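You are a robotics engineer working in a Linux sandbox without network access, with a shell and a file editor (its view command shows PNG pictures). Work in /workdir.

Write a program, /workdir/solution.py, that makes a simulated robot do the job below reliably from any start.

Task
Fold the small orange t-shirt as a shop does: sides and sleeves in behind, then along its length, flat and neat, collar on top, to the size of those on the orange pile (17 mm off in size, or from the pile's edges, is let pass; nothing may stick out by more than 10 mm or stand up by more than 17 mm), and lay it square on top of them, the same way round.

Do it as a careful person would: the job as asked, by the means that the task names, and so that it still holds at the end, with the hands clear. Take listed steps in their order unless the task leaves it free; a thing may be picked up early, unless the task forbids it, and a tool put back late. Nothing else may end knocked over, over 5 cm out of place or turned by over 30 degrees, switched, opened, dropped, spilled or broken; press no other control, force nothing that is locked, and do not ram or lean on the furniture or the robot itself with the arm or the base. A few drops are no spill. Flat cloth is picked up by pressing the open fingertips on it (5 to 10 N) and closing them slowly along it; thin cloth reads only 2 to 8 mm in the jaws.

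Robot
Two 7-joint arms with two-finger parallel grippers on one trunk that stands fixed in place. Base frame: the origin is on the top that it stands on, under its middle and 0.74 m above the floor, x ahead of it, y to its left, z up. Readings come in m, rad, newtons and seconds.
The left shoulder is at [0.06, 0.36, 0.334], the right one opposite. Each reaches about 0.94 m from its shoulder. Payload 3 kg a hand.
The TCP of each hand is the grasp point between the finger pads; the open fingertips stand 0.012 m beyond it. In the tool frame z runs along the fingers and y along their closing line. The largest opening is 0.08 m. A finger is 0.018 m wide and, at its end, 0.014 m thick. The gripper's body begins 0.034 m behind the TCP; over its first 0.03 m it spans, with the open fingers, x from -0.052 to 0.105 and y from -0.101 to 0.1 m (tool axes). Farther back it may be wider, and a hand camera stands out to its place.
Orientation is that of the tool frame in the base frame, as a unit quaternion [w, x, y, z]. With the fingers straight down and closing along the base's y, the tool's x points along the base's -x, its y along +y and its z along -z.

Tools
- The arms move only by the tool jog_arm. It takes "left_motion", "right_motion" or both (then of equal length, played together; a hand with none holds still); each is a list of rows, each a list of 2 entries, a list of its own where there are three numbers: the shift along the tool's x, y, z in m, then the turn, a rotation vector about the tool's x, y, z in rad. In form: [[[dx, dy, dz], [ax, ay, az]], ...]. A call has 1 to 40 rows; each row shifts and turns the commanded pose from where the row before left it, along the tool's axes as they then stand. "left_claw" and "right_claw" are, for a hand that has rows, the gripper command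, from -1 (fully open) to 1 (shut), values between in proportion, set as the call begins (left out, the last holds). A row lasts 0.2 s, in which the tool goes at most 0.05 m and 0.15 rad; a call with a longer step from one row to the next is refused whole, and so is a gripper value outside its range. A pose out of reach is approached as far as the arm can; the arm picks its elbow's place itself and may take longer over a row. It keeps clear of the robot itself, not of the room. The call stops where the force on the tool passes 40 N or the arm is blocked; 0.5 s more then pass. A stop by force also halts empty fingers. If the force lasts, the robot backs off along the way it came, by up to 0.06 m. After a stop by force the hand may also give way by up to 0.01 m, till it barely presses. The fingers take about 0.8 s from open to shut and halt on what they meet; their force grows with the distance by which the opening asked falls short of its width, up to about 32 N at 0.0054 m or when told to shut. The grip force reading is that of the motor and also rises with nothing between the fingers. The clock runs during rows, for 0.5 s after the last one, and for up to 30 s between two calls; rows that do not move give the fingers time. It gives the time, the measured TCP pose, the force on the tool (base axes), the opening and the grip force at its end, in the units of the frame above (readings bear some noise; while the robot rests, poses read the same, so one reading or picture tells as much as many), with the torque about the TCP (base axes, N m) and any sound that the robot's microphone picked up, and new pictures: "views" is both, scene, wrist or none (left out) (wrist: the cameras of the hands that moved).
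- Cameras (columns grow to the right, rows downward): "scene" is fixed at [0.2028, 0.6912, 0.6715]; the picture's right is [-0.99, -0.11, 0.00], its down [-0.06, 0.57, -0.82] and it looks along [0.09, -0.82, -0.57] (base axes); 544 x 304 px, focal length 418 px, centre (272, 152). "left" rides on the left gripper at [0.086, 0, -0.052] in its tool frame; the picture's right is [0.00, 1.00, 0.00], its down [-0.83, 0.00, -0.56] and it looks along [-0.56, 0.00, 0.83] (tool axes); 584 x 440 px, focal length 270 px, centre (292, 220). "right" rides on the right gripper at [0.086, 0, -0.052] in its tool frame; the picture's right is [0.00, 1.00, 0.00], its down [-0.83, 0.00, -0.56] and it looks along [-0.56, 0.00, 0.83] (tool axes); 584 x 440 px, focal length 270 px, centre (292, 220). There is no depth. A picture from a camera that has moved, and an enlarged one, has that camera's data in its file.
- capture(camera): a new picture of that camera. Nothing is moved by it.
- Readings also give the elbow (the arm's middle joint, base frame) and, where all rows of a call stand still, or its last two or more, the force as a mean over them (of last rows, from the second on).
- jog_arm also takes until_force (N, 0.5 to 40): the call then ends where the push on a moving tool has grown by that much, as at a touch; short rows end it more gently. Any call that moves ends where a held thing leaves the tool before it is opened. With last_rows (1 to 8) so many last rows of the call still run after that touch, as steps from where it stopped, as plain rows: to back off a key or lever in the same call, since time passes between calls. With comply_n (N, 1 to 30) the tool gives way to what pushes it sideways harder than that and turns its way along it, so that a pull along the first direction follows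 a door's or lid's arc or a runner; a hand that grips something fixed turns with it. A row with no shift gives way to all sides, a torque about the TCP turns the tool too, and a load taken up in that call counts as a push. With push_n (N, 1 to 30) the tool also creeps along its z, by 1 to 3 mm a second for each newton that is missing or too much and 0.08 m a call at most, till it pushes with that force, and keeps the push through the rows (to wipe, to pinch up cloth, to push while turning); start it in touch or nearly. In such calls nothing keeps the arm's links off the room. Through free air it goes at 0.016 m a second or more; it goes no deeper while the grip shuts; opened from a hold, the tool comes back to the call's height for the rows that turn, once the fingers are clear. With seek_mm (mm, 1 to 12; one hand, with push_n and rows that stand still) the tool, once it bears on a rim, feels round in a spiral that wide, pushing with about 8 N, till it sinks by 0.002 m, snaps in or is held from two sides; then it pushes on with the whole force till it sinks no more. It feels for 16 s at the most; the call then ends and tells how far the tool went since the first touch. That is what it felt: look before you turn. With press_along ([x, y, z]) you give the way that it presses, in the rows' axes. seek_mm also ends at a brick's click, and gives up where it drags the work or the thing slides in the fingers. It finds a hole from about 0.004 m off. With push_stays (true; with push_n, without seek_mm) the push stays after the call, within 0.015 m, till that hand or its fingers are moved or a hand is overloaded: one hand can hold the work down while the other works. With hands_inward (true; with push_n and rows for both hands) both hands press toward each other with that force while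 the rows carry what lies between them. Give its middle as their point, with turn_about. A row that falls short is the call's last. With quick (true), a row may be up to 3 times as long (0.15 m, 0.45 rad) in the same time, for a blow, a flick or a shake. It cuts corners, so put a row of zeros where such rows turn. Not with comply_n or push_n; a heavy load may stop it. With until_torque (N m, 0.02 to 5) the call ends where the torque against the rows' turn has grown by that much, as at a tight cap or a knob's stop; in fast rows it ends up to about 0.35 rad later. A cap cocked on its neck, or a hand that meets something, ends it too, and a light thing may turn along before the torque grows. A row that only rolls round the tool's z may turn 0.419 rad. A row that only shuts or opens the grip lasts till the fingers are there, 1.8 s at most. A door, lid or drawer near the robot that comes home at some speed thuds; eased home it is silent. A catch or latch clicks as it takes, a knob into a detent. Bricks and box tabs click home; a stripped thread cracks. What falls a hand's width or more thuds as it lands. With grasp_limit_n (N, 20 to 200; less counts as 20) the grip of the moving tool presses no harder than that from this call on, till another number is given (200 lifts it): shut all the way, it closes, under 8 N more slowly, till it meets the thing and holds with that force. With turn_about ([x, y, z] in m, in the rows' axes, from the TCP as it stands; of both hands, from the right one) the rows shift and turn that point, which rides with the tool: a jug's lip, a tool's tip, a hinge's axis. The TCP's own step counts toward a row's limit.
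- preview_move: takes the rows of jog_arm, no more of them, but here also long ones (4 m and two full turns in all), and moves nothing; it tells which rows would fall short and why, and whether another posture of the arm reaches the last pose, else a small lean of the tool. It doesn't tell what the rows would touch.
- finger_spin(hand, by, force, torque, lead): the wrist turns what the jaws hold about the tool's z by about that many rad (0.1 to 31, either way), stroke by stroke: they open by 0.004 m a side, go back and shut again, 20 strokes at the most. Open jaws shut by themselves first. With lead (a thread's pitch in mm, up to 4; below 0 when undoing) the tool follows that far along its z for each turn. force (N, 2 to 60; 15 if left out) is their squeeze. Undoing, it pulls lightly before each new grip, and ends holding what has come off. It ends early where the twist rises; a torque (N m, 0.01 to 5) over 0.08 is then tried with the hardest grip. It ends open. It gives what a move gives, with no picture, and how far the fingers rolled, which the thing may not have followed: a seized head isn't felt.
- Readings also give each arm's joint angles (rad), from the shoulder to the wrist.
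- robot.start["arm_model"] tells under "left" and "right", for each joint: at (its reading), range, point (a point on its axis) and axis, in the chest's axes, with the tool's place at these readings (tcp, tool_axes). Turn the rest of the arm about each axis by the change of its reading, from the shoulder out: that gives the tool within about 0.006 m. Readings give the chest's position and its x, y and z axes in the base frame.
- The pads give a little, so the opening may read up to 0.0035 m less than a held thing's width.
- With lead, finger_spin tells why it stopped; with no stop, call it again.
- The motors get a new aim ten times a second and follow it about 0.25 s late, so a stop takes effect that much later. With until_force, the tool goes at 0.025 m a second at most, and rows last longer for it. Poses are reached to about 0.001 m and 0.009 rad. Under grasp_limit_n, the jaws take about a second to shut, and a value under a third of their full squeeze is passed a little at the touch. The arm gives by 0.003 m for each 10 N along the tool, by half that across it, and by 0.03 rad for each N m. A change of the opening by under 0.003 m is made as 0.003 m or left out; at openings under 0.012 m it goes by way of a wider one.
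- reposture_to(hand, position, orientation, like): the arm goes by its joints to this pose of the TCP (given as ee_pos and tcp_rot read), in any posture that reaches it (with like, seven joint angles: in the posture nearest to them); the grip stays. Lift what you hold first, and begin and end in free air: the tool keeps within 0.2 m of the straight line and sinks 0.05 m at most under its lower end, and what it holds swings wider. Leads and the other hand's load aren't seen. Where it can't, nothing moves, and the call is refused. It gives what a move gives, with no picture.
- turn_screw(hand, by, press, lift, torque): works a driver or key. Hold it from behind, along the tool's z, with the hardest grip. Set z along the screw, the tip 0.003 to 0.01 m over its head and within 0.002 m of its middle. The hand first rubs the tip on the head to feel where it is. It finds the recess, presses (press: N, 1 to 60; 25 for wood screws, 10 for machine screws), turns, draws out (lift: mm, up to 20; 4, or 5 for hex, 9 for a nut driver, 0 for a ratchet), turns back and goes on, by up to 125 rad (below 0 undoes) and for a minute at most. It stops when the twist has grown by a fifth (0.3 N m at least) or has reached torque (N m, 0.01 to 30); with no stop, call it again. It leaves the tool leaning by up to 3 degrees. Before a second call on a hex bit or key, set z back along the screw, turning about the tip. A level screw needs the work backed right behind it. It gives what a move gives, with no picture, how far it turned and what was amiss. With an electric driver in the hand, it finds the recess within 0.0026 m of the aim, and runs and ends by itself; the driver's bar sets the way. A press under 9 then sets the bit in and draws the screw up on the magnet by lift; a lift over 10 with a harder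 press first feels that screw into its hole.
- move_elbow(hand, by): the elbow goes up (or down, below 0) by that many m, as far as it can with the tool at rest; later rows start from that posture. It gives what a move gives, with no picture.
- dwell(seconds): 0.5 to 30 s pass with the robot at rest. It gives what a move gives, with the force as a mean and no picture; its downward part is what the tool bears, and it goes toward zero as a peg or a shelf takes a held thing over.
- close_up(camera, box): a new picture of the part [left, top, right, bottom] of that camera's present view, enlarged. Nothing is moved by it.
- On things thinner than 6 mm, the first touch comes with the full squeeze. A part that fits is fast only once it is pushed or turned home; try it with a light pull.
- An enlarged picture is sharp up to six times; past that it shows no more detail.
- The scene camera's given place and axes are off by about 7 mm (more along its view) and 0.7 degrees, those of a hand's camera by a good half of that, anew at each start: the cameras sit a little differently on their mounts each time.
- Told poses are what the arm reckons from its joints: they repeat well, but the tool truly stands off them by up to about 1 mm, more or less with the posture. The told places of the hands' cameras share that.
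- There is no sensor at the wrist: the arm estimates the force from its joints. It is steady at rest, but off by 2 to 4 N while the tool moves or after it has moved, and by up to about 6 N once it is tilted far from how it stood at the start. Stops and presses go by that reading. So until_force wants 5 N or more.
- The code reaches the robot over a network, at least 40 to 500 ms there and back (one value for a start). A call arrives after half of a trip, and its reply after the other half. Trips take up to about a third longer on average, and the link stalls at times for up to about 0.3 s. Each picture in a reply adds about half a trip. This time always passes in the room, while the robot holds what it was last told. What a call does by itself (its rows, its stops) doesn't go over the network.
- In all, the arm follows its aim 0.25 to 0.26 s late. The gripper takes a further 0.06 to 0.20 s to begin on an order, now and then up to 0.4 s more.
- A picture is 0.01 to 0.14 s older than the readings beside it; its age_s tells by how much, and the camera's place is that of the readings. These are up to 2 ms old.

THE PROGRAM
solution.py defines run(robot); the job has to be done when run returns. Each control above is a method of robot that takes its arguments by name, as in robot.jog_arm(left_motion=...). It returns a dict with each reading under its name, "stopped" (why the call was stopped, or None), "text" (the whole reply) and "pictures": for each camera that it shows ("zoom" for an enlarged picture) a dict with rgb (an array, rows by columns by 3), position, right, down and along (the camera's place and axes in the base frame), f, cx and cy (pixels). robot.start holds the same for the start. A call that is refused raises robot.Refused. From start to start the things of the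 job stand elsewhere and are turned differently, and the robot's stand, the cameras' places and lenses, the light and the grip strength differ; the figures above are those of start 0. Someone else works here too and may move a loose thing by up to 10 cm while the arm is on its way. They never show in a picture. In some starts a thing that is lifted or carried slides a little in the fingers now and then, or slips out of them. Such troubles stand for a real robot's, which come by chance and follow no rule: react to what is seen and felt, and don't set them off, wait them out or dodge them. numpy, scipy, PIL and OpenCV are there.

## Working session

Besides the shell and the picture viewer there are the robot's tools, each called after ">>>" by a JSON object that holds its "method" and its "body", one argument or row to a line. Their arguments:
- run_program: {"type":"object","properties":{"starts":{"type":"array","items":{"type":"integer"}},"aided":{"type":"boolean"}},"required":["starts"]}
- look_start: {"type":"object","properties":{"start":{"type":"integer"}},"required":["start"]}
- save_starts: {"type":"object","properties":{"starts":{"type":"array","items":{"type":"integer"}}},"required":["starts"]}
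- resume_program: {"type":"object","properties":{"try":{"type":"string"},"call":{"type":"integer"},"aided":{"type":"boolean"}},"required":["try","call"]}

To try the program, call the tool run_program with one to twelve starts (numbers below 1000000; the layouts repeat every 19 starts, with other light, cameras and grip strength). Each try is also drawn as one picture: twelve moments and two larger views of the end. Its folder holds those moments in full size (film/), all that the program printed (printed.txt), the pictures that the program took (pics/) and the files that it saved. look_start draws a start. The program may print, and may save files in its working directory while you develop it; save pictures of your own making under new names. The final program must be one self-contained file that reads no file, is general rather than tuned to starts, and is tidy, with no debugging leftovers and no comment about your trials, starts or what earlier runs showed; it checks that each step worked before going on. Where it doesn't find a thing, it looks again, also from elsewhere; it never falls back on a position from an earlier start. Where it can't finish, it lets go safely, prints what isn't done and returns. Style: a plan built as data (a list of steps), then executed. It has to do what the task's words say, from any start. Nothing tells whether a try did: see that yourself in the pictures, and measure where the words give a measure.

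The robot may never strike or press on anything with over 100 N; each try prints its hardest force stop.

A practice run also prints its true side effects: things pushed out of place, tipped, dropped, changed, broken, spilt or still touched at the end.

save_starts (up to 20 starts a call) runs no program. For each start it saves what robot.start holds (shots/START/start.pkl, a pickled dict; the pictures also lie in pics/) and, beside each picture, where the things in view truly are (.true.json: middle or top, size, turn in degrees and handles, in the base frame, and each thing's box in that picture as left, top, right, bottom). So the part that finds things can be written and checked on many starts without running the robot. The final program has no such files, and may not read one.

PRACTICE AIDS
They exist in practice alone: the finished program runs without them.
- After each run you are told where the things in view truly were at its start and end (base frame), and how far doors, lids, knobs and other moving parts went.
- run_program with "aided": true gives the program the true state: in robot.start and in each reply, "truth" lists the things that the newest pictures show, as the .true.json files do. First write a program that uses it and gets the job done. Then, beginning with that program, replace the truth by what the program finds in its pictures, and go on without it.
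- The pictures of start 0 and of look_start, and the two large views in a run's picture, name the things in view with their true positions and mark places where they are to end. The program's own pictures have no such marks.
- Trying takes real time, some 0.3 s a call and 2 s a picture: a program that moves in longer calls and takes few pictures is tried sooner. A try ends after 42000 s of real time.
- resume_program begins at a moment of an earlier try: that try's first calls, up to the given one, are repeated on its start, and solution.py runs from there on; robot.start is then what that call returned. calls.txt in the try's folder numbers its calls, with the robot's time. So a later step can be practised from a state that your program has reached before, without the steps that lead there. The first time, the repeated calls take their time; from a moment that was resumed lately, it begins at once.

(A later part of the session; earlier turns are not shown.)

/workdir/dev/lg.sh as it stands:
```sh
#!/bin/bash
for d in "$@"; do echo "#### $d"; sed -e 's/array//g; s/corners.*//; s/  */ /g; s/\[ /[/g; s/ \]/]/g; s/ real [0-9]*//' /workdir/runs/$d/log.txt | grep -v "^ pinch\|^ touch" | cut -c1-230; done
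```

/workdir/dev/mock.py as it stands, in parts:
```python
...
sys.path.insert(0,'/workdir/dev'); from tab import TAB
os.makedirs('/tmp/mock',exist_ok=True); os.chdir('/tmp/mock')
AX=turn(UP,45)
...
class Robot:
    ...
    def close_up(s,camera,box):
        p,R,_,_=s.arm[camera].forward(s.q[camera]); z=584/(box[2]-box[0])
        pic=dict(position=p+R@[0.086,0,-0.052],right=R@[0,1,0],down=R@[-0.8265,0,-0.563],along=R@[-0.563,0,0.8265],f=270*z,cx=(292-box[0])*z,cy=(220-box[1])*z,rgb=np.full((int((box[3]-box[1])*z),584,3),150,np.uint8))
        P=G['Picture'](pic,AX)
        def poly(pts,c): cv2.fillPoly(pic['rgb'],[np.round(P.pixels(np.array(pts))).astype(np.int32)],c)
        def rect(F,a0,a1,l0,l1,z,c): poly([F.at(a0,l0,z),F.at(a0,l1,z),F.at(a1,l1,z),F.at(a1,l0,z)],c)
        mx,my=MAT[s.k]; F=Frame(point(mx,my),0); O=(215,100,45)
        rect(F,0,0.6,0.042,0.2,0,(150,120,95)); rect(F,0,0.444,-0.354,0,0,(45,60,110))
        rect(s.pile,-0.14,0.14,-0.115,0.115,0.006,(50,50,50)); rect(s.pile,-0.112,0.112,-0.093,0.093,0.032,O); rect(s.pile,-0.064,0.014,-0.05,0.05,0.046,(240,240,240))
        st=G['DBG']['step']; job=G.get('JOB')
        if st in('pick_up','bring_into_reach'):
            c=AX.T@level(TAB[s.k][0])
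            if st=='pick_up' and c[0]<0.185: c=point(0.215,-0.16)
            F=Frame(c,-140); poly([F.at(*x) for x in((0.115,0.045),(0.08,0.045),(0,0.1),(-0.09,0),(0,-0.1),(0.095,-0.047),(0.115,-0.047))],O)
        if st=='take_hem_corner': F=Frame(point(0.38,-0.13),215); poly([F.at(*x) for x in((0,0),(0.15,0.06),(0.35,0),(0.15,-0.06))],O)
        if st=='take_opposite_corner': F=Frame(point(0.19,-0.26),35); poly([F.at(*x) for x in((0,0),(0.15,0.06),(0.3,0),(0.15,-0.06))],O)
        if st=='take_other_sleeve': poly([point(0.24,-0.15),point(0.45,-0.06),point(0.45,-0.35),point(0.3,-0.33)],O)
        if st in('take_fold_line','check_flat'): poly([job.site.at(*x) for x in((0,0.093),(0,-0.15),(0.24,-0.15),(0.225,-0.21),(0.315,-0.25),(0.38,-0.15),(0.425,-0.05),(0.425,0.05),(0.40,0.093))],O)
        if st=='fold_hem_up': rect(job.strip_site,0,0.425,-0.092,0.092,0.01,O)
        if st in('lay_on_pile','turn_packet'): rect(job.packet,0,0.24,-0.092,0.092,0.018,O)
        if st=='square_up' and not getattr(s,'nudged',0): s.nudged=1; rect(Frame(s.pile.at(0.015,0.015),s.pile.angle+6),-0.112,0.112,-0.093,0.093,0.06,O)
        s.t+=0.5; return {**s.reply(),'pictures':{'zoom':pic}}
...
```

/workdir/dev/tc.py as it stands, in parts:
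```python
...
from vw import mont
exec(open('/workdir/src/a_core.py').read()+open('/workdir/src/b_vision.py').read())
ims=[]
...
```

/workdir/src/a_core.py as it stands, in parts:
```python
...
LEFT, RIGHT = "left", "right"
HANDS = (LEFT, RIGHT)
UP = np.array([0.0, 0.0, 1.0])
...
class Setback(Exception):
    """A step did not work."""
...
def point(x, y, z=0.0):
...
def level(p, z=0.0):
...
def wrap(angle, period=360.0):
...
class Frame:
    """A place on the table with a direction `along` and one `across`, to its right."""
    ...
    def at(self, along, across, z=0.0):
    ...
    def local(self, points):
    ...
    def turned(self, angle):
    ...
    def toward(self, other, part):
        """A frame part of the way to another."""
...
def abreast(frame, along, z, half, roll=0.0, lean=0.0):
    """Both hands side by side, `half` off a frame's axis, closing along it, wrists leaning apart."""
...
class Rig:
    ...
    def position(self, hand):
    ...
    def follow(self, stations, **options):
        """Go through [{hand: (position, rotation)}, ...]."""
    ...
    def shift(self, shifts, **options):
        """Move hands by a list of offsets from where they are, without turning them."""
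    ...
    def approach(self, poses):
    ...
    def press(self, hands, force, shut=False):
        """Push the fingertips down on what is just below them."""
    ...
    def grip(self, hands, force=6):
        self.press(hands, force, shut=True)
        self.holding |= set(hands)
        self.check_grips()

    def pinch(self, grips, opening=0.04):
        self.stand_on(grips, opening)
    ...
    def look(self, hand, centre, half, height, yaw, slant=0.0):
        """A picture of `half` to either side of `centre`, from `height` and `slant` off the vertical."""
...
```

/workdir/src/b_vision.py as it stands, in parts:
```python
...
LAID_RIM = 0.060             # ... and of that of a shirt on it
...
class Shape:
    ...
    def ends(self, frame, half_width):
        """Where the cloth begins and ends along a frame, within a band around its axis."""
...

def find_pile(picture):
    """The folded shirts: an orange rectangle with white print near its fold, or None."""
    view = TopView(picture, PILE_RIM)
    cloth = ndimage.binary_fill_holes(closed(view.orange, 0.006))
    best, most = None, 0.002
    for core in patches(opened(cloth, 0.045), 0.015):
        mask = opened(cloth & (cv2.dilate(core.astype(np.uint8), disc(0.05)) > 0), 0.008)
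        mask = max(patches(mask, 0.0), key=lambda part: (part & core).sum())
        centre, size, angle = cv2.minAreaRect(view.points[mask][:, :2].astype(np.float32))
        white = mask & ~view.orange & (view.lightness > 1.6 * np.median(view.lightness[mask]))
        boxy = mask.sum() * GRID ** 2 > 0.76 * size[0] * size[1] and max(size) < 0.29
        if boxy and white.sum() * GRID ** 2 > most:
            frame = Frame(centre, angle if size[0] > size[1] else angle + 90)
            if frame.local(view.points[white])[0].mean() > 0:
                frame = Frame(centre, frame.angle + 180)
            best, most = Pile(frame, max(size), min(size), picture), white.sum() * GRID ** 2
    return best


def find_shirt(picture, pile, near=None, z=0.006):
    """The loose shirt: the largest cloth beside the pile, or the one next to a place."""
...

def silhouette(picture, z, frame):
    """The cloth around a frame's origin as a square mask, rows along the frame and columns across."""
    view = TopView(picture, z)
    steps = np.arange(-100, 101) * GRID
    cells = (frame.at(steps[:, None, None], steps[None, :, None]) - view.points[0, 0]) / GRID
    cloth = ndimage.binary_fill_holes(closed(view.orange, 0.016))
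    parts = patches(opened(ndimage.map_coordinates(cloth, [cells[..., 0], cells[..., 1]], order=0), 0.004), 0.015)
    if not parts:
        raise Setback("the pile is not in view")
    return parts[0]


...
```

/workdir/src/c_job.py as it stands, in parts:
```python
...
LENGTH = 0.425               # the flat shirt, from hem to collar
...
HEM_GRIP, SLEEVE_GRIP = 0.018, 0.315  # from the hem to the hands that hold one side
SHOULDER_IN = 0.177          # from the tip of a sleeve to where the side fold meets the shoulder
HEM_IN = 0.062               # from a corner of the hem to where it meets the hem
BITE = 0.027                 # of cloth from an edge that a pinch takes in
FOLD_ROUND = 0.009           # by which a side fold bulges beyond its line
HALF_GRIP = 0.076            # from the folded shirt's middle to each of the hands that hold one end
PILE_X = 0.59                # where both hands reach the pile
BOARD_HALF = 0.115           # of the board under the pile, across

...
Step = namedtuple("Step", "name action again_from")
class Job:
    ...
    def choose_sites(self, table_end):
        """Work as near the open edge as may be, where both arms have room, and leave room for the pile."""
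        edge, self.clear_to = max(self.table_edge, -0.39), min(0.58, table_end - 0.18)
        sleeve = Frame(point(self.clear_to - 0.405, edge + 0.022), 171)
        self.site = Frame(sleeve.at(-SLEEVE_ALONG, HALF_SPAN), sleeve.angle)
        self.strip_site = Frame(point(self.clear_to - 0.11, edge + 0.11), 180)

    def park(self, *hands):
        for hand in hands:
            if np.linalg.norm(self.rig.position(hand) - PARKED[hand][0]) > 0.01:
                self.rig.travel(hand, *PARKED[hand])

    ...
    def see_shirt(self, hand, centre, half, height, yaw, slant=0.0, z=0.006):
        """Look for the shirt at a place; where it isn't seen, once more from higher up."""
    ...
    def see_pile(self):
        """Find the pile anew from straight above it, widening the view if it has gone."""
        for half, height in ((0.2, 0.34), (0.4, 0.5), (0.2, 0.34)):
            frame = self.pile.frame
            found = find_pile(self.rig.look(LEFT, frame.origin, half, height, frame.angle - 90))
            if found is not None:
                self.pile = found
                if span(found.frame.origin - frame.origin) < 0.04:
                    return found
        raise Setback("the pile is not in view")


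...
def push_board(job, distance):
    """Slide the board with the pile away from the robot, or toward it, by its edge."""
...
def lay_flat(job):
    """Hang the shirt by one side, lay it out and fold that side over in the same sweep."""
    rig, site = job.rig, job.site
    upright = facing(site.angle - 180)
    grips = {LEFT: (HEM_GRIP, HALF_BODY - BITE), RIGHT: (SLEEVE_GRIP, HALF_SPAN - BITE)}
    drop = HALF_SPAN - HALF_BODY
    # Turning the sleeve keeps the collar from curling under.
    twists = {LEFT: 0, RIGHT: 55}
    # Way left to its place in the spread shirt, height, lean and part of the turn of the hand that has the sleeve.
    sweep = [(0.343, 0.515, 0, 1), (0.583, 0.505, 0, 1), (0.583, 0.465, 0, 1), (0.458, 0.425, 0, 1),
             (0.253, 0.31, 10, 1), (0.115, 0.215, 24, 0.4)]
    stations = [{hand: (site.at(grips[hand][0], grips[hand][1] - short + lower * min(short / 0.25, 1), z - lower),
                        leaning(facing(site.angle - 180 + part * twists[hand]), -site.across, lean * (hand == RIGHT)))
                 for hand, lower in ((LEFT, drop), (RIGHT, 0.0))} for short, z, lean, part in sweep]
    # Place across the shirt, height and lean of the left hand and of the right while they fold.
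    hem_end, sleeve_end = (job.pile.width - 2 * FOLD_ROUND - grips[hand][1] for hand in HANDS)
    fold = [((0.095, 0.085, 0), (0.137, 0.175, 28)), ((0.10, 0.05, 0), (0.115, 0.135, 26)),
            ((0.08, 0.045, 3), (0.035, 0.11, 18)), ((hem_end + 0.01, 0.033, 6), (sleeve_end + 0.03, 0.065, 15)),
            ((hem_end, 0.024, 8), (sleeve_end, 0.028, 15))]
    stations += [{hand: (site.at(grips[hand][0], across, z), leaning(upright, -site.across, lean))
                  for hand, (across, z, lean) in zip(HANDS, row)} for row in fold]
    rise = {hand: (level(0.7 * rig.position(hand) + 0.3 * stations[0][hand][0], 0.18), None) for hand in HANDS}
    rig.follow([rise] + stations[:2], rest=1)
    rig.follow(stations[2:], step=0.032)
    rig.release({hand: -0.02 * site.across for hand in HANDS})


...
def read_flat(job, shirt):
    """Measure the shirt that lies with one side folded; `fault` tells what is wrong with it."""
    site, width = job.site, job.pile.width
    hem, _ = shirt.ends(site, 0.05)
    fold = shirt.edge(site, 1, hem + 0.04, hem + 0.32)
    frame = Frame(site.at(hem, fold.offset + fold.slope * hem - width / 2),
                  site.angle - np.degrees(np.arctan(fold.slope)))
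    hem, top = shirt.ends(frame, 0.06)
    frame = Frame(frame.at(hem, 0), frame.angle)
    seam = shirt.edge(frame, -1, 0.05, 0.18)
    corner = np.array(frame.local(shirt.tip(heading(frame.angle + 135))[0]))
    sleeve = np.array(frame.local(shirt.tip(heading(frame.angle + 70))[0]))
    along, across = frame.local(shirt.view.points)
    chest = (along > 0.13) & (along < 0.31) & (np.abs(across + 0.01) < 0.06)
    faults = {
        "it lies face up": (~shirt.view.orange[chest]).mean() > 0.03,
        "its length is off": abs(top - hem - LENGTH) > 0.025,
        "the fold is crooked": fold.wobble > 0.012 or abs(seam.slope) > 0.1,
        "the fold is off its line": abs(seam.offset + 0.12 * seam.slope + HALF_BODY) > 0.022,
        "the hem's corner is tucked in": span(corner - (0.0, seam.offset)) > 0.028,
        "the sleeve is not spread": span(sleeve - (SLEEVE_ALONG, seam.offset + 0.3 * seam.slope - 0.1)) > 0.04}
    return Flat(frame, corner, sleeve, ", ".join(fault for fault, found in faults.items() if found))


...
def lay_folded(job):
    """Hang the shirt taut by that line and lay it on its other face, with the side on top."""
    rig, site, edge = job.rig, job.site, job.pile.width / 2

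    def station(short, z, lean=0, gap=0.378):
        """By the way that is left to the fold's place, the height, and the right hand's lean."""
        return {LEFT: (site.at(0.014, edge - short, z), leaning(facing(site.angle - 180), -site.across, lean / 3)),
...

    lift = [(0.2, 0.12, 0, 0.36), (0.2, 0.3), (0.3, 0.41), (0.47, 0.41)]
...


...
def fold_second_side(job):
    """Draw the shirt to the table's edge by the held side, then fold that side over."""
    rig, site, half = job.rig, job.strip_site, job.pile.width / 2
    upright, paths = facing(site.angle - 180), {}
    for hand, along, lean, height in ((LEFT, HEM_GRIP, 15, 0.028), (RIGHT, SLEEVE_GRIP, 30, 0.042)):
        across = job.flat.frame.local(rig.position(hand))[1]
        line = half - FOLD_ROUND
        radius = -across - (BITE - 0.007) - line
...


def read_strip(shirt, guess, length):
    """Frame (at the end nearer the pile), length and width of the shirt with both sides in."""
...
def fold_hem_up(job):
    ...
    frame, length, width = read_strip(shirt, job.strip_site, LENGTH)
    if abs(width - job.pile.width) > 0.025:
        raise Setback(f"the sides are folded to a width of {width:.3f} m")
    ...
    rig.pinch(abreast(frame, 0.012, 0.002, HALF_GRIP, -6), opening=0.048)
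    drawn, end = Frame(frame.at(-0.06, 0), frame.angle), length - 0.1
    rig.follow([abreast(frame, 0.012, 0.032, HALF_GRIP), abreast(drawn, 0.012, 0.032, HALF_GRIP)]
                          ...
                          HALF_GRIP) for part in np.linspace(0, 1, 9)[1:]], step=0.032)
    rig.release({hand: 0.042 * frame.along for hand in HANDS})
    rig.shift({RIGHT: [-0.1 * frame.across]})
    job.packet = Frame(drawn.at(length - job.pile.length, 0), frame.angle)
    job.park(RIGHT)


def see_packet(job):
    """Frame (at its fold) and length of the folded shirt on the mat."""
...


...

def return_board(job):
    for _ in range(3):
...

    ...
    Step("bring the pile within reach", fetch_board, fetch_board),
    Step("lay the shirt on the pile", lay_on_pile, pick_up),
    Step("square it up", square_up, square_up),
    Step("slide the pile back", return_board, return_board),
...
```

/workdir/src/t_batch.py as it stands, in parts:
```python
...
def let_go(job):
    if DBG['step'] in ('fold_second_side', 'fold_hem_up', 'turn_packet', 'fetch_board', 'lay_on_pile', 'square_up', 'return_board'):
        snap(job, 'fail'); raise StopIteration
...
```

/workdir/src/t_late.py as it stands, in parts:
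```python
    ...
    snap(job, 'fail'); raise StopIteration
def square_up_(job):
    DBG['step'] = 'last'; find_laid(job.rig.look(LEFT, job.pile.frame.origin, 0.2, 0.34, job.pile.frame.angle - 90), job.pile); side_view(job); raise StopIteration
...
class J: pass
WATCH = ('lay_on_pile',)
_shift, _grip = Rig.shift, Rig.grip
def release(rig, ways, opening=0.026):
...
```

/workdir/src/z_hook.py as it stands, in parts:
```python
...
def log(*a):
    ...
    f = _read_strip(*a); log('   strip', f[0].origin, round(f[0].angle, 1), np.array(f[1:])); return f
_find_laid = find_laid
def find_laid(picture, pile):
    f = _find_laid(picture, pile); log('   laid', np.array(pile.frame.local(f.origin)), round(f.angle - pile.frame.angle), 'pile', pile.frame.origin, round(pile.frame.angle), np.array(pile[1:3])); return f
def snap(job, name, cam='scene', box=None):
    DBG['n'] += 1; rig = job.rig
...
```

```bash
cd /workdir; cp -r src /tmp/src_bak_1; python3 - <<'E'
s=open('src/c_job.py').read()
def rep(a,b,n=1):
    global s
    assert s.count(a)>=1,a
    s=s.replace(a,b)
def between(a,b,new):
    global s
    i=s.index(a); j=s.index(b,i); s=s[:i]+new+s[j:]
rep("SHOULDER_IN = 0.177 ","SHOULDER_IN = 0.184 ")
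rep("HEM_IN = 0.062 ","HEM_IN = 0.066 ")
rep("HALF_GRIP = 0.076 ","HALF_GRIP = 0.072 ")
rep("PILE_X = 0.59                # where both hands reach the pile\n","PILE_X = (0.55, 0.59)        # where both hands reach the pile\nSPREAD = 0.011               # by which the folded shirt widens while it hangs\n")
rep("""    def park(self, *hands):""","""    @property
    def half_strip(self):
        \"\"\"From the shirt's middle to where its sides are folded.\"\"\"
        return (self.pile.width - SPREAD) / 2

    def park(self, *hands):""")
rep("found = find_pile(self.rig.look(LEFT, frame.origin, half, height, frame.angle - 90))","found = find_pile(self.rig.look(LEFT, frame.origin, half, height, frame.angle - 90), frame.angle)")
rep("hem_end, sleeve_end = (job.pile.width - 2 * FOLD_ROUND","hem_end, sleeve_end = (2 * job.half_strip - 2 * FOLD_ROUND")
rep("site, width = job.site, job.pile.width\n","site = job.site\n")
rep("fold.slope * hem - width / 2)","fold.slope * hem - job.half_strip)")
rep("rig, site, edge = job.rig, job.site, job.pile.width / 2","rig, site, edge = job.rig, job.site, job.half_strip")
rep("rig, site, half = job.rig, job.strip_site, job.pile.width / 2","rig, site = job.rig, job.strip_site")
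rep("for hand, along, lean, height in ((LEFT, HEM_GRIP, 15, 0.028), (RIGHT, SLEEVE_GRIP, 30, 0.042)):","for hand, along, lean, height, tuck in ((LEFT, HEM_GRIP, 15, 0.028, 0.0), (RIGHT, SLEEVE_GRIP, 30, 0.042, 0.006)):")
rep("line = half - FOLD_ROUND","line = job.half_strip - FOLD_ROUND - tuck")
rep("edge + 0.11), 180)","edge + 0.10), 180)")
rep("if abs(width - job.pile.width) > 0.025:","if abs(width - 2 * job.half_strip) > 0.02:")
rep("drawn, end = Frame(frame.at(-0.06, 0), frame.angle), length - 0.1","drawn, end = Frame(frame.at(-0.08, 0), frame.angle), length - 0.06")
rep("rig.release({hand: 0.042 * frame.along for hand in HANDS})","rig.release({hand: 0.035 * frame.along for hand in HANDS})")
rep("job.packet = Frame(drawn.at(length - job.pile.length, 0), frame.angle)","job.packet = Frame(drawn.at(length / 2, 0), frame.angle)")
between("def see_packet(job):","def return_board(job):",'''def see_packet(job, yaw):
    """Frame (at its fold) of the folded shirt on the mat."""
    shirt = job.see_shirt(LEFT, job.packet.at(0.11, 0), 0.19, 0.32, yaw, z=0.015)
    frame, length, width = read_strip(shirt, job.packet, job.pile.length)
    if abs(length - LENGTH / 2) > 0.025 or abs(width - job.pile.width) > 0.025:
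        raise Setback(f"the folded shirt measures {length:.3f} by {width:.3f} m")
    return frame


def turn_packet(job):
    """Press the spread fingers on the folded shirt and turn it, so that its fold points as the pile's collars do."""
    rig, frame, half = job.rig, see_packet(job, -90), 0.071
    start, goal = Frame(frame.at(0.098, 0), frame.angle - 90), Frame(point(0.275, -0.22), 186)
    rig.approach(abreast(start, 0, 0.115, 0.11))
    rig.follow([abreast(start, 0, z, half) for z in (0.075, 0.037)], step=0.02)
    rig.press(HANDS, 6)
    heights = {hand: rig.position(hand)[2] for hand in HANDS}
    stations = [abreast(start.toward(goal, part), 0, 0, half) for part in np.linspace(0, 1, 13)[1:]]
    rig.follow([{hand: (level(place, heights[hand]), rotation) for hand, (place, rotation) in poses.items()}
                for poses in stations], step=0.015, push_n=6)
    rig.shift({LEFT: [0.04 * UP, 0.1 * UP], RIGHT: [0.04 * UP, 0.1 * UP - 0.07 * goal.across]})
    job.packet = Frame(goal.turned(90).at(-0.098, 0), 270)
    job.park(RIGHT)


def fetch_board(job):
    """Bring the pile to where both hands reach it, as near its own place as may be."""
    for _ in range(3):
        frame = job.see_pile().frame
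        goal = np.clip(frame.origin[0] - job.pushed * frame.across[0], *PILE_X)
        if abs(frame.origin[0] - goal) < 0.02:
            return
        push_board(job, (goal - frame.origin[0]) / frame.across[0])
    raise Setback("the pile did not come within reach")


def take_fold(job):
    """Pinch the fold near both its ends."""
    rig, frame = job.rig, see_packet(job, 0).turned(180)
    rig.approach(abreast(frame, -0.003, 0.14, HALF_GRIP + 0.03, 7))
    rig.pinch(abreast(frame, -0.003, 0.006, HALF_GRIP, 7), opening=0.04)
    job.packet = frame.turned(180)


def lay_on_pile(job):
    """Hang the shirt by its fold and sweep it onto the pile, collar first, so that it turns face up."""
    rig, frame, pile = job.rig, job.packet.turned(180), job.pile.frame
    end = 0.037 - job.pile.length / 2
    lift = [(0.025, 0.07), (0.06, 0.14), (0.11, 0.21), (0.13, 0.26)]
    sweep = [(0.225, 0.27), (0.18, 0.245), (0.116, 0.205), (0.06, 0.155), (0.021, 0.115), (0.0, 0.09)]
    rig.follow([abreast(frame, -back, z, HALF_GRIP) for back, z in lift]
               + [abreast(Frame(frame.at(-0.1, 0.07), frame.angle), 0, 0.3, HALF_GRIP, lean=4),
                  abreast(pile, end + sweep[0][0], 0.305, HALF_GRIP, lean=11)], step=0.035, rest=4)
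    rig.follow([abreast(pile, end + ahead, z, HALF_GRIP, lean=11) for ahead, z in sweep], step=0.02)
    rig.release({hand: -0.03 * pile.along for hand in HANDS}, opening=0.034)
    rig.shift({RIGHT: [point(-0.15, -0.1)]})
    job.park(RIGHT)


def check_pile(job):
    """Compare the edges of the shirt with those of the pile under it."""
    pile = job.pile
    picture = job.rig.look(LEFT, pile.frame.origin, 0.2, 0.34, pile.frame.angle - 90)
    read_laid(find_shirt(picture, None, pile.frame.origin, LAID_RIM), pile)


def read_laid(shirt, pile):
    along, across = pile.frame.local(shirt.points)
    return np.array([-along.min(), along.max(), -across.min(), across.max()]) - np.repeat(pile[1:3], 2) / 2


''')
rep('''    Step("lay the shirt on the pile", lay_on_pile, pick_up),
    Step("square it up", square_up, square_up),''','''    Step("take the folded shirt by its fold", take_fold, pick_up),
    Step("lay it on the pile", lay_on_pile, pick_up),
    Step("check that it lies square", check_pile, pick_up),''')
open('src/c_job.py','w').write(s)

s=open('src/b_vision.py').read()
s=s[:s.index("\n\ndef silhouette(")]
rep('''def find_pile(picture):
    """The folded shirts: an orange rectangle with white print near its fold, or None."""''','''def find_pile(picture, angle_before=None):
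    """The folded shirts: an orange rectangle with white print near its fold, or None."""''')
rep('''                frame = Frame(centre, frame.angle + 180)
''','''                frame = frame.turned(180)
            if angle_before is not None:
                frame = Frame(centre, angle_before + wrap(angle - angle_before, 90))
''')
open('src/b_vision.py','w').write(s)

s=open('src/a_core.py').read()
rep('''        self.press(hands, force, shut=True)
        self.holding |= set(hands)
''','''        self.press(hands, force, shut=True)
        if max(self.now[hand + "_grip_width"] for hand in hands) > 0.016:
            raise Setback("the fingers did not shut")
        self.holding |= set(hands)
''')
open('src/a_core.py','w').write(s)

s=open('src/z_hook.py').read()
between("_find_laid = find_laid","def snap(",'''_read_laid = read_laid
def read_laid(shirt, pile):
    f = _read_laid(shirt, pile); log('   laid', f, 'pile', pile.frame.origin, round(pile.frame.angle), np.array(pile[1:3])); return f
''')
open('src/z_hook.py','w').write(s)
s=open('src/t_late.py').read()
between("def square_up_","class J","")
rep("WATCH = ('lay_on_pile',)","WATCH = ('lay_on_pile', 'take_fold')")
open('src/t_late.py','w').write(s)
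s=open('src/t_batch.py').read()
rep("'lay_on_pile', 'square_up'","'take_fold', 'lay_on_pile', 'check_pile'")
open('src/t_batch.py','w').write(s)
s=open('dev/mock.py').read()
rep("if st in('lay_on_pile','turn_packet'): rect(job.packet,0,0.24,","if st in('take_fold','turn_packet'): rect(job.packet,0,0.217,")
open('dev/mock.py','w').write(s)
E
src/mk.sh z_hook.py; (for k in 0 2 3 5 7 9 15 17 18 11; do (mkdir -p /tmp/m$k; sed "s#/tmp/mock#/tmp/m$k#g" dev/mock.py > /tmp/m$k/mock.py; python3 /tmp/m$k/mock.py $k > /tmp/m$k/out.txt 2>&1) & done; wait); cat /tmp/m{0,2,3,5,7,9,15,17,18,11}/out.txt | cut -c1-200; nproc
```

```text
0 t=349
    ('lay_flat', 'arms') (-0.004, 59, [0.22, -0.04, 0.26], [1.63, -0.12, -0.37, 2.44, 0.33, 0.67, -0.29])
    ('lay_flat', 'rpole') (0.001, 59, [0.23, 0.04, 0.15], [1.7, 0.26, -0.26, 2.31, 1.07, 0.44, -0.13])
    ('lay_folded', 'rpole') (-0.056, 75, [0.14, 0.01, 0.02], [1.94, 0.49, -0.36, 2.4, 1.73, 0.37, -3.8])
    ('lay_folded', 'rlim') (-0.156, 75, [0.14, 0.01, 0.02], [1.94, 0.49, -0.36, 2.4, 1.73, 0.37, -3.8])
    ('check_flat', 'rpole') (-0.027, 77, [0.14, 0.01, 0.15], [2.05, 0.06, -0.51, 2.6, 0.99, 0.31, -3.15])
    ('fold_hem_up', 'arms') (0.004, 102, [0.15, -0.32, 0.17], [0.7, -0.25, 0.01, 2.83, 0.01, 0.56, -1.65])
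    ('turn_packet', 'arms') (0.002, 112, [0.28, -0.29, 0.08], [0.35, 0.37, 0.41, 2.4, -0.35, 0.43, -1.41])
    ('take_fold', 'arms') (0.002, 130, [0.19, -0.13, 0.06], [1.22, 0.3, -0.04, 2.54, -0.29, 0.37, 0.67])
    ('lay_on_pile', 'arms') (0.002, 133, [0.19, -0.14, 0.05], [1.12, 0.32, 0.02, 2.57, -0.23, 0.28, 0.58])
2 t=339
    ('lay_flat', 'arms') (-0.002, 44, [0.22, -0.08, 0.26], [1.6, -0.17, -0.4, 2.49, 0.31, 0.69, -0.34])
    ('lay_folded', 'rlim') (-0.252, 60, [0.14, -0.03, 0.02], [1.88, 0.46, -0.37, 2.46, 1.75, 0.39, -3.9])
    ('lay_folded', 'rpole') (-0.028, 60, [0.14, -0.03, 0.02], [1.88, 0.46, -0.37, 2.46, 1.75, 0.39, -3.9])
    ('check_flat', 'rpole') (0.002, 62, [0.14, -0.03, 0.15], [1.96, -0.0, -0.5, 2.67, 0.96, 0.31, -3.21])
    ('fold_hem_up', 'arms') (0.003, 84, [0.24, -0.36, 0.12], [0.63, 0.13, 0.01, 2.55, -0.0, 0.46, -1.71])
    ('turn_packet', 'arms') (0.002, 96, [0.27, -0.3, 0.04], [0.42, 0.45, 0.29, 2.41, -0.41, 0.32, -1.24])
    ('take_fold', 'arms') (0.002, 115, [0.19, -0.13, 0.06], [1.22, 0.3, -0.04, 2.54, -0.29, 0.37, 0.67])
    ('lay_on_pile', 'arms') (0.002, 118, [0.19, -0.14, 0.05], [1.12, 0.32, 0.02, 2.57, -0.23, 0.28, 0.59])
3 t=337
    ('lay_flat', 'arms') (-0.002, 54, [0.22, -0.08, 0.26], [1.59, -0.17, -0.4, 2.49, 0.31, 0.69, -0.34])
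    ('lay_folded', 'rlim') (-0.254, 70, [0.14, -0.03, 0.02], [1.88, 0.46, -0.37, 2.46, 1.75, 0.39, -3.9])
    ('lay_folded', 'rpole') (-0.027, 70, [0.14, -0.03, 0.02], [1.88, 0.46, -0.37, 2.46, 1.75, 0.39, -3.9])
    ('check_flat', 'rpole') (0.002, 72, [0.14, -0.03, 0.15], [1.96, -0.01, -0.5, 2.67, 0.96, 0.31, -3.21])
    ('fold_hem_up', 'arms') (0.003, 94, [0.24, -0.36, 0.12], [0.63, 0.13, 0.01, 2.55, -0.0, 0.46, -1.71])
    ('turn_packet', 'arms') (0.002, 106, [0.27, -0.3, 0.04], [0.42, 0.45, 0.29, 2.41, -0.41, 0.32, -1.24])
    ('take_fold', 'arms') (0.002, 125, [0.19, -0.13, 0.04], [1.23, 0.35, -0.05, 2.53, -0.3, 0.33, 0.69])
    ('lay_on_pile', 'arms') (0.002, 128, [0.19, -0.14, 0.05], [1.12, 0.32, 0.02, 2.57, -0.23, 0.28, 0.58])
5 t=338
    ('lay_flat', 'arms') (-0.004, 44, [0.22, -0.08, 0.26], [1.59, -0.17, -0.4, 2.49, 0.31, 0.69, -0.34])
    ('lay_folded', 'rlim') (-0.251, 60, [0.14, -0.03, 0.02], [1.88, 0.46, -0.37, 2.45, 1.75, 0.39, -3.9])
    ('lay_folded', 'rpole') (-0.028, 60, [0.14, -0.03, 0.02], [1.88, 0.46, -0.37, 2.45, 1.75, 0.39, -3.9])
    ('check_flat', 'rpole') (0.001, 62, [0.14, -0.03, 0.15], [1.96, -0.0, -0.5, 2.67, 0.96, 0.31, -3.2])
    ('fold_hem_up', 'arms') (0.003, 84, [0.24, -0.36, 0.12], [0.63, 0.13, 0.01, 2.55, -0.0, 0.46, -1.71])
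    ('turn_packet', 'arms') (0.002, 96, [0.27, -0.3, 0.04], [0.42, 0.45, 0.29, 2.41, -0.41, 0.32, -1.24])
    ('take_fold', 'arms') (0.002, 115, [0.19, -0.13, 0.04], [1.23, 0.35, -0.05, 2.53, -0.3, 0.33, 0.69])
    ('lay_on_pile', 'arms') (0.002, 118, [0.19, -0.14, 0.05], [1.12, 0.32, 0.02, 2.57, -0.23, 0.28, 0.58])
  no IK return_board right [ 0.431 -0.12   0.167]
7 t=363
    ('lay_flat', 'arms') (-0.005, 54, [0.22, -0.06, 0.28], [1.61, -0.17, -0.37, 2.44, 0.23, 0.74, -0.32])
    ('lay_flat', 'rpole') (-0.003, 54, [0.23, 0.05, 0.15], [1.7, 0.27, -0.25, 2.29, 1.06, 0.43, -0.11])
    ('lay_folded', 'rpole') (-0.061, 70, [0.14, 0.01, 0.02], [1.95, 0.5, -0.36, 2.38, 1.73, 0.36, -3.78])
    ('lay_folded', 'rlim') (-0.136, 70, [0.14, 0.01, 0.02], [1.95, 0.5, -0.36, 2.38, 1.73, 0.36, -3.78])
    ('check_flat', 'rpole') (-0.032, 72, [0.14, 0.01, 0.15], [2.06, 0.07, -0.5, 2.59, 1.0, 0.31, -3.14])
    ('fold_hem_up', 'arms') (0.004, 97, [0.15, -0.32, 0.14], [0.72, -0.13, 0.02, 2.84, 0.01, 0.43, -1.63])
    ('turn_packet', 'arms') (0.002, 104, [0.17, -0.24, 0.08], [0.93, 0.14, -0.01, 2.76, 0.0, 0.24, 0.13])
    ('take_fold', 'arms') (0.002, 125, [0.19, -0.13, 0.06], [1.22, 0.3, -0.04, 2.54, -0.29, 0.37, 0.67])
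    ('lay_on_pile', 'arms') (0.002, 128, [0.19, -0.14, 0.05], [1.12, 0.32, 0.02, 2.57, -0.23, 0.28, 0.58])
9 t=362
    ('lay_flat', 'arms') (-0.003, 54, [0.22, -0.08, 0.26], [1.6, -0.17, -0.4, 2.49, 0.31, 0.69, -0.34])
    ('lay_folded', 'rlim') (-0.254, 70, [0.14, -0.03, 0.02], [1.88, 0.46, -0.37, 2.46, 1.75, 0.39, -3.9])
    ('lay_folded', 'rpole') (-0.027, 70, [0.14, -0.03, 0.02], [1.88, 0.46, -0.37, 2.46, 1.75, 0.39, -3.9])
    ('check_flat', 'rpole') (0.002, 72, [0.14, -0.03, 0.15], [1.96, -0.01, -0.5, 2.68, 0.96, 0.31, -3.2])
    ('fold_hem_up', 'arms') (0.003, 94, [0.27, -0.36, 0.14], [0.64, 0.16, 0.01, 2.45, -0.0, 0.53, -1.7])
    ('turn_packet', 'arms') (0.002, 107, [0.28, -0.29, 0.08], [0.34, 0.37, 0.41, 2.4, -0.36, 0.43, -1.41])
    ('take_fold', 'arms') (0.002, 125, [0.19, -0.13, 0.06], [1.22, 0.3, -0.04, 2.54, -0.29, 0.37, 0.67])
    ('lay_on_pile', 'arms') (0.002, 128, [0.19, -0.14, 0.05], [1.12, 0.32, 0.02, 2.57, -0.23, 0.28, 0.59])
15 t=362
    ('lay_flat', 'arms') (-0.002, 54, [0.22, -0.06, 0.28], [1.61, -0.18, -0.37, 2.45, 0.23, 0.74, -0.32])
    ('lay_flat', 'rpole') (-0.001, 54, [0.23, 0.05, 0.15], [1.7, 0.26, -0.26, 2.3, 1.07, 0.43, -0.12])
    ('lay_folded', 'rpole') (-0.058, 70, [0.14, 0.01, 0.02], [1.95, 0.5, -0.36, 2.39, 1.73, 0.37, -3.79])
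    ('lay_folded', 'rlim') (-0.146, 70, [0.14, 0.01, 0.02], [1.95, 0.5, -0.36, 2.39, 1.73, 0.37, -3.79])
    ('check_flat', 'rpole') (-0.03, 72, [0.14, 0.01, 0.15], [2.05, 0.07, -0.51, 2.6, 0.99, 0.31, -3.15])
    ('fold_hem_up', 'arms') (0.004, 97, [0.15, -0.32, 0.17], [0.71, -0.25, 0.01, 2.83, 0.01, 0.56, -1.64])
    ('turn_packet', 'arms') (0.002, 107, [0.28, -0.29, 0.08], [0.35, 0.37, 0.41, 2.4, -0.35, 0.43, -1.41])
    ('take_fold', 'arms') (0.002, 125, [0.19, -0.13, 0.06], [1.22, 0.3, -0.04, 2.54, -0.29, 0.37, 0.67])
    ('lay_on_pile', 'arms') (0.002, 128, [0.19, -0.14, 0.05], [1.12, 0.32, 0.02, 2.57, -0.23, 0.28, 0.59])
17 t=337
    ('lay_flat', 'arms') (-0.005, 54, [0.22, -0.06, 0.25], [1.63, -0.1, -0.39, 2.47, 0.43, 0.62, -0.31])
    ('lay_folded', 'rlim') (-0.254, 70, [0.14, -0.03, 0.02], [1.88, 0.46, -0.37, 2.46, 1.75, 0.39, -3.9])
    ('lay_folded', 'rpole') (-0.027, 70, [0.14, -0.03, 0.02], [1.88, 0.46, -0.37, 2.46, 1.75, 0.39, -3.9])
    ('check_flat', 'rpole') (0.002, 72, [0.14, -0.03, 0.15], [1.96, -0.01, -0.5, 2.67, 0.96, 0.31, -3.21])
    ('fold_hem_up', 'arms') (0.003, 97, [0.15, -0.36, 0.17], [0.61, -0.23, 0.0, 2.81, 0.0, 0.56, -1.75])
    ('turn_packet', 'arms') (0.002, 107, [0.28, -0.29, 0.08], [0.34, 0.37, 0.41, 2.4, -0.36, 0.43, -1.41])
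    ('take_fold', 'arms') (0.002, 127, [0.19, -0.13, 0.03], [1.24, 0.4, -0.06, 2.51, -0.32, 0.29, 0.71])
    ('lay_on_pile', 'arms') (0.002, 128, [0.19, -0.14, 0.05], [1.12, 0.32, 0.02, 2.57, -0.23, 0.28, 0.58])
18 t=377
    ('lay_doubled', 'lpole') (0.018, 45, [0.47, -0.06, 0.12], [-1.02, -0.87, 1.52, 2.83, 1.22, 0.96, -0.02])
    ('take_other_sleeve', 'lpole') (0.018, 50, [0.47, -0.06, 0.12], [-1.02, -0.87, 1.52, 2.83, 1.22, 0.96, -0.02])
    ('lay_flat', 'lpole') (0.017, 58, [0.48, -0.13, 0.18], [-1.03, -0.9, 1.4, 2.64, 1.04, 1.11, 0.13])
    ('lay_flat', 'arms') (-0.01, 59, [0.22, -0.06, 0.25], [1.63, -0.1, -0.4, 2.48, 0.43, 0.62, -0.31])
    ('lay_folded', 'rlim') (-0.252, 75, [0.14, -0.03, 0.02], [1.88, 0.46, -0.37, 2.46, 1.75, 0.39, -3.9])
    ('lay_folded', 'rpole') (-0.027, 75, [0.14, -0.03, 0.02], [1.88, 0.46, -0.37, 2.46, 1.75, 0.39, -3.9])
    ('check_flat', 'rpole') (0.002, 77, [0.14, -0.03, 0.15], [1.96, -0.01, -0.5, 2.67, 0.96, 0.31, -3.2])
    ('fold_hem_up', 'arms') (0.003, 99, [0.27, -0.36, 0.14], [0.64, 0.16, 0.01, 2.45, -0.0, 0.53, -1.7])
    ('turn_packet', 'arms') (0.002, 112, [0.28, -0.29, 0.08], [0.34, 0.37, 0.41, 2.4, -0.36, 0.43, -1.41])
    ('take_fold', 'arms') (0.002, 130, [0.19, -0.13, 0.06], [1.22, 0.29, -0.04, 2.54, -0.29, 0.37, 0.67])
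    ('lay_on_pile', 'arms') (0.002, 133, [0.19, -0.14, 0.05], [1.12, 0.32, 0.02, 2.57, -0.23, 0.28, 0.58])
11 t=338
    ('lay_flat', 'arms') (-0.003, 44, [0.22, -0.06, 0.25], [1.63, -0.1, -0.4, 2.47, 0.43, 0.62, -0.31])
    ('lay_folded', 'rlim') (-0.252, 60, [0.14, -0.03, 0.02], [1.88, 0.46, -0.37, 2.46, 1.75, 0.39, -3.9])
    ('lay_folded', 'rpole') (-0.028, 60, [0.14, -0.03, 0.02], [1.88, 0.46, -0.37, 2.46, 1.75, 0.39, -3.9])
    ('check_flat', 'rpole') (0.002, 62, [0.14, -0.03, 0.15], [1.96, -0.0, -0.5, 2.67, 0.96, 0.31, -3.2])
    ('fold_hem_up', 'arms') (0.003, 84, [0.27, -0.36, 0.14], [0.64, 0.16, 0.01, 2.45, -0.0, 0.53, -1.7])
    ('turn_packet', 'arms') (0.002, 97, [0.28, -0.29, 0.08], [0.34, 0.37, 0.41, 2.4, -0.36, 0.43, -1.41])
    ('take_fold', 'arms') (0.002, 115, [0.19, -0.13, 0.06], [1.22, 0.3, -0.04, 2.54, -0.29, 0.37, 0.67])
    ('lay_on_pile', 'arms') (0.002, 118, [0.19, -0.14, 0.05], [1.12, 0.32, 0.02, 2.57, -0.23, 0.28, 0.58])
2
```

```bash
cd /workdir; X="t_late.py" python3 dev/res.py 035_start0 103; python3 -c "import ast;ast.parse(open('solution.py').read())"
```

```text
103 take_free_side
```

>>> {"method": "resume_program", "body": {
  "try": "035_start0",
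  "call": 103,
  "aided": true
}}

```text
start 0: the program ran to its end; ended at 363 s after 75 calls; force stops 0; side effects: none; picture: runs/044_start0/film.png
truly, at the start (base frame, m): small orange t-shirt middle [0.178, 0.033, 0.022], its own corners (two of the hem, then the upper outer ends) [[0.227, 0.007, 0.003], [0.171, 0.033, 0.002], [0.208, 0.097, 0.001], [0.114, -0.072, 0.002]], the middle of its top edge [0.122, 0.048, 0.002], 22% lying open; folded orange t-shirt middle [0.448, 0.304, 0.037], turned 57.0 degrees; folded orange t-shirt middle [0.432, 0.303, 0.016], turned 54.0 degrees; shirt board middle [0.441, 0.303, 0.003], turned 55.0 degrees
truly, at the end (base frame, m): small orange t-shirt middle [0.482, 0.312, 0.061], its own corners (two of the hem, then the upper outer ends) [[0.358, 0.303, 0.057], [0.425, 0.428, 0.051], [0.426, 0.292, 0.058], [0.478, 0.361, 0.07]], the middle of its top edge [0.393, 0.375, 0.055], 28% lying open; folded orange t-shirt middle [0.469, 0.312, 0.037], turned 63.0 degrees; folded orange t-shirt middle [0.455, 0.311, 0.016], turned 60.0 degrees; shirt board middle [0.462, 0.31, 0.003], turned 62.0 degrees
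```

```bash
cd /workdir; dev/lg.sh 044_start0 | grep -v "snap"; cd runs/044_start0; python3 ../../dev/tp.py 4 460 *hem_up.pkl *turn*.pkl *take_fold.pkl *pinchedl.pkl *pinchedr.pkl *slippedr.pkl *check_pile.pkl *side.pkl
```

```text
#### 044_start0
STEP take_free_side call 103 t=219
STEP fold_second_side call 109 t=228 ('l', 0.0025) ('r', 0.002)
STEP fold_hem_up call 114 t=238
 pic 01_fold_hem_up open 0.52 top 0.024 
 strip [0.475 -0.23 0.] 179.1 [0.431 0.179]
STEP turn_packet call 130 t=268
 pic 02_turn_packet open 0.28 top 0.041 
 strip [0.345 -0.233 0.] 181.6 [0.218 0.193]
STEP fetch_board call 139 t=285
 pic 03_fetch_board open 0.28 top 0.038 
 pic 04_fetch_board open 0.28 top 0.038 
 pic 05_fetch_board open 0.28 top 0.038 
STEP take_fold call 150 t=309
 pic 06_take_fold open 0.28 top 0.038 
 strip [0.275 -0.123 0.] 267.7 [0.217 0.195]
 widths [0.0047, 0.006] [0.346 -0.129 0.022] [0.204 -0.123 0.022]
STEP lay_on_pile call 160 t=327 ('l', 0.0047) ('r', 0.006)
 widths [0.0045, 0.0057] [0.648 -0.166 0.09] [0.512 -0.212 0.09]
 widths [0.0345, 0.0338] [0.657 -0.194 0.09] [0.522 -0.24 0.089]
STEP check_pile call 172 t=350
 pic 13_check_pile open 0.28 top 0.083 
 laid [0.003 -0.005 0.005 0.019] pile [0.554 -0.117 0.] 109 [0.226 0.188]
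STEP return_board call 174 t=354
PRINT The shirt is folded and lies on the pile.
END
```

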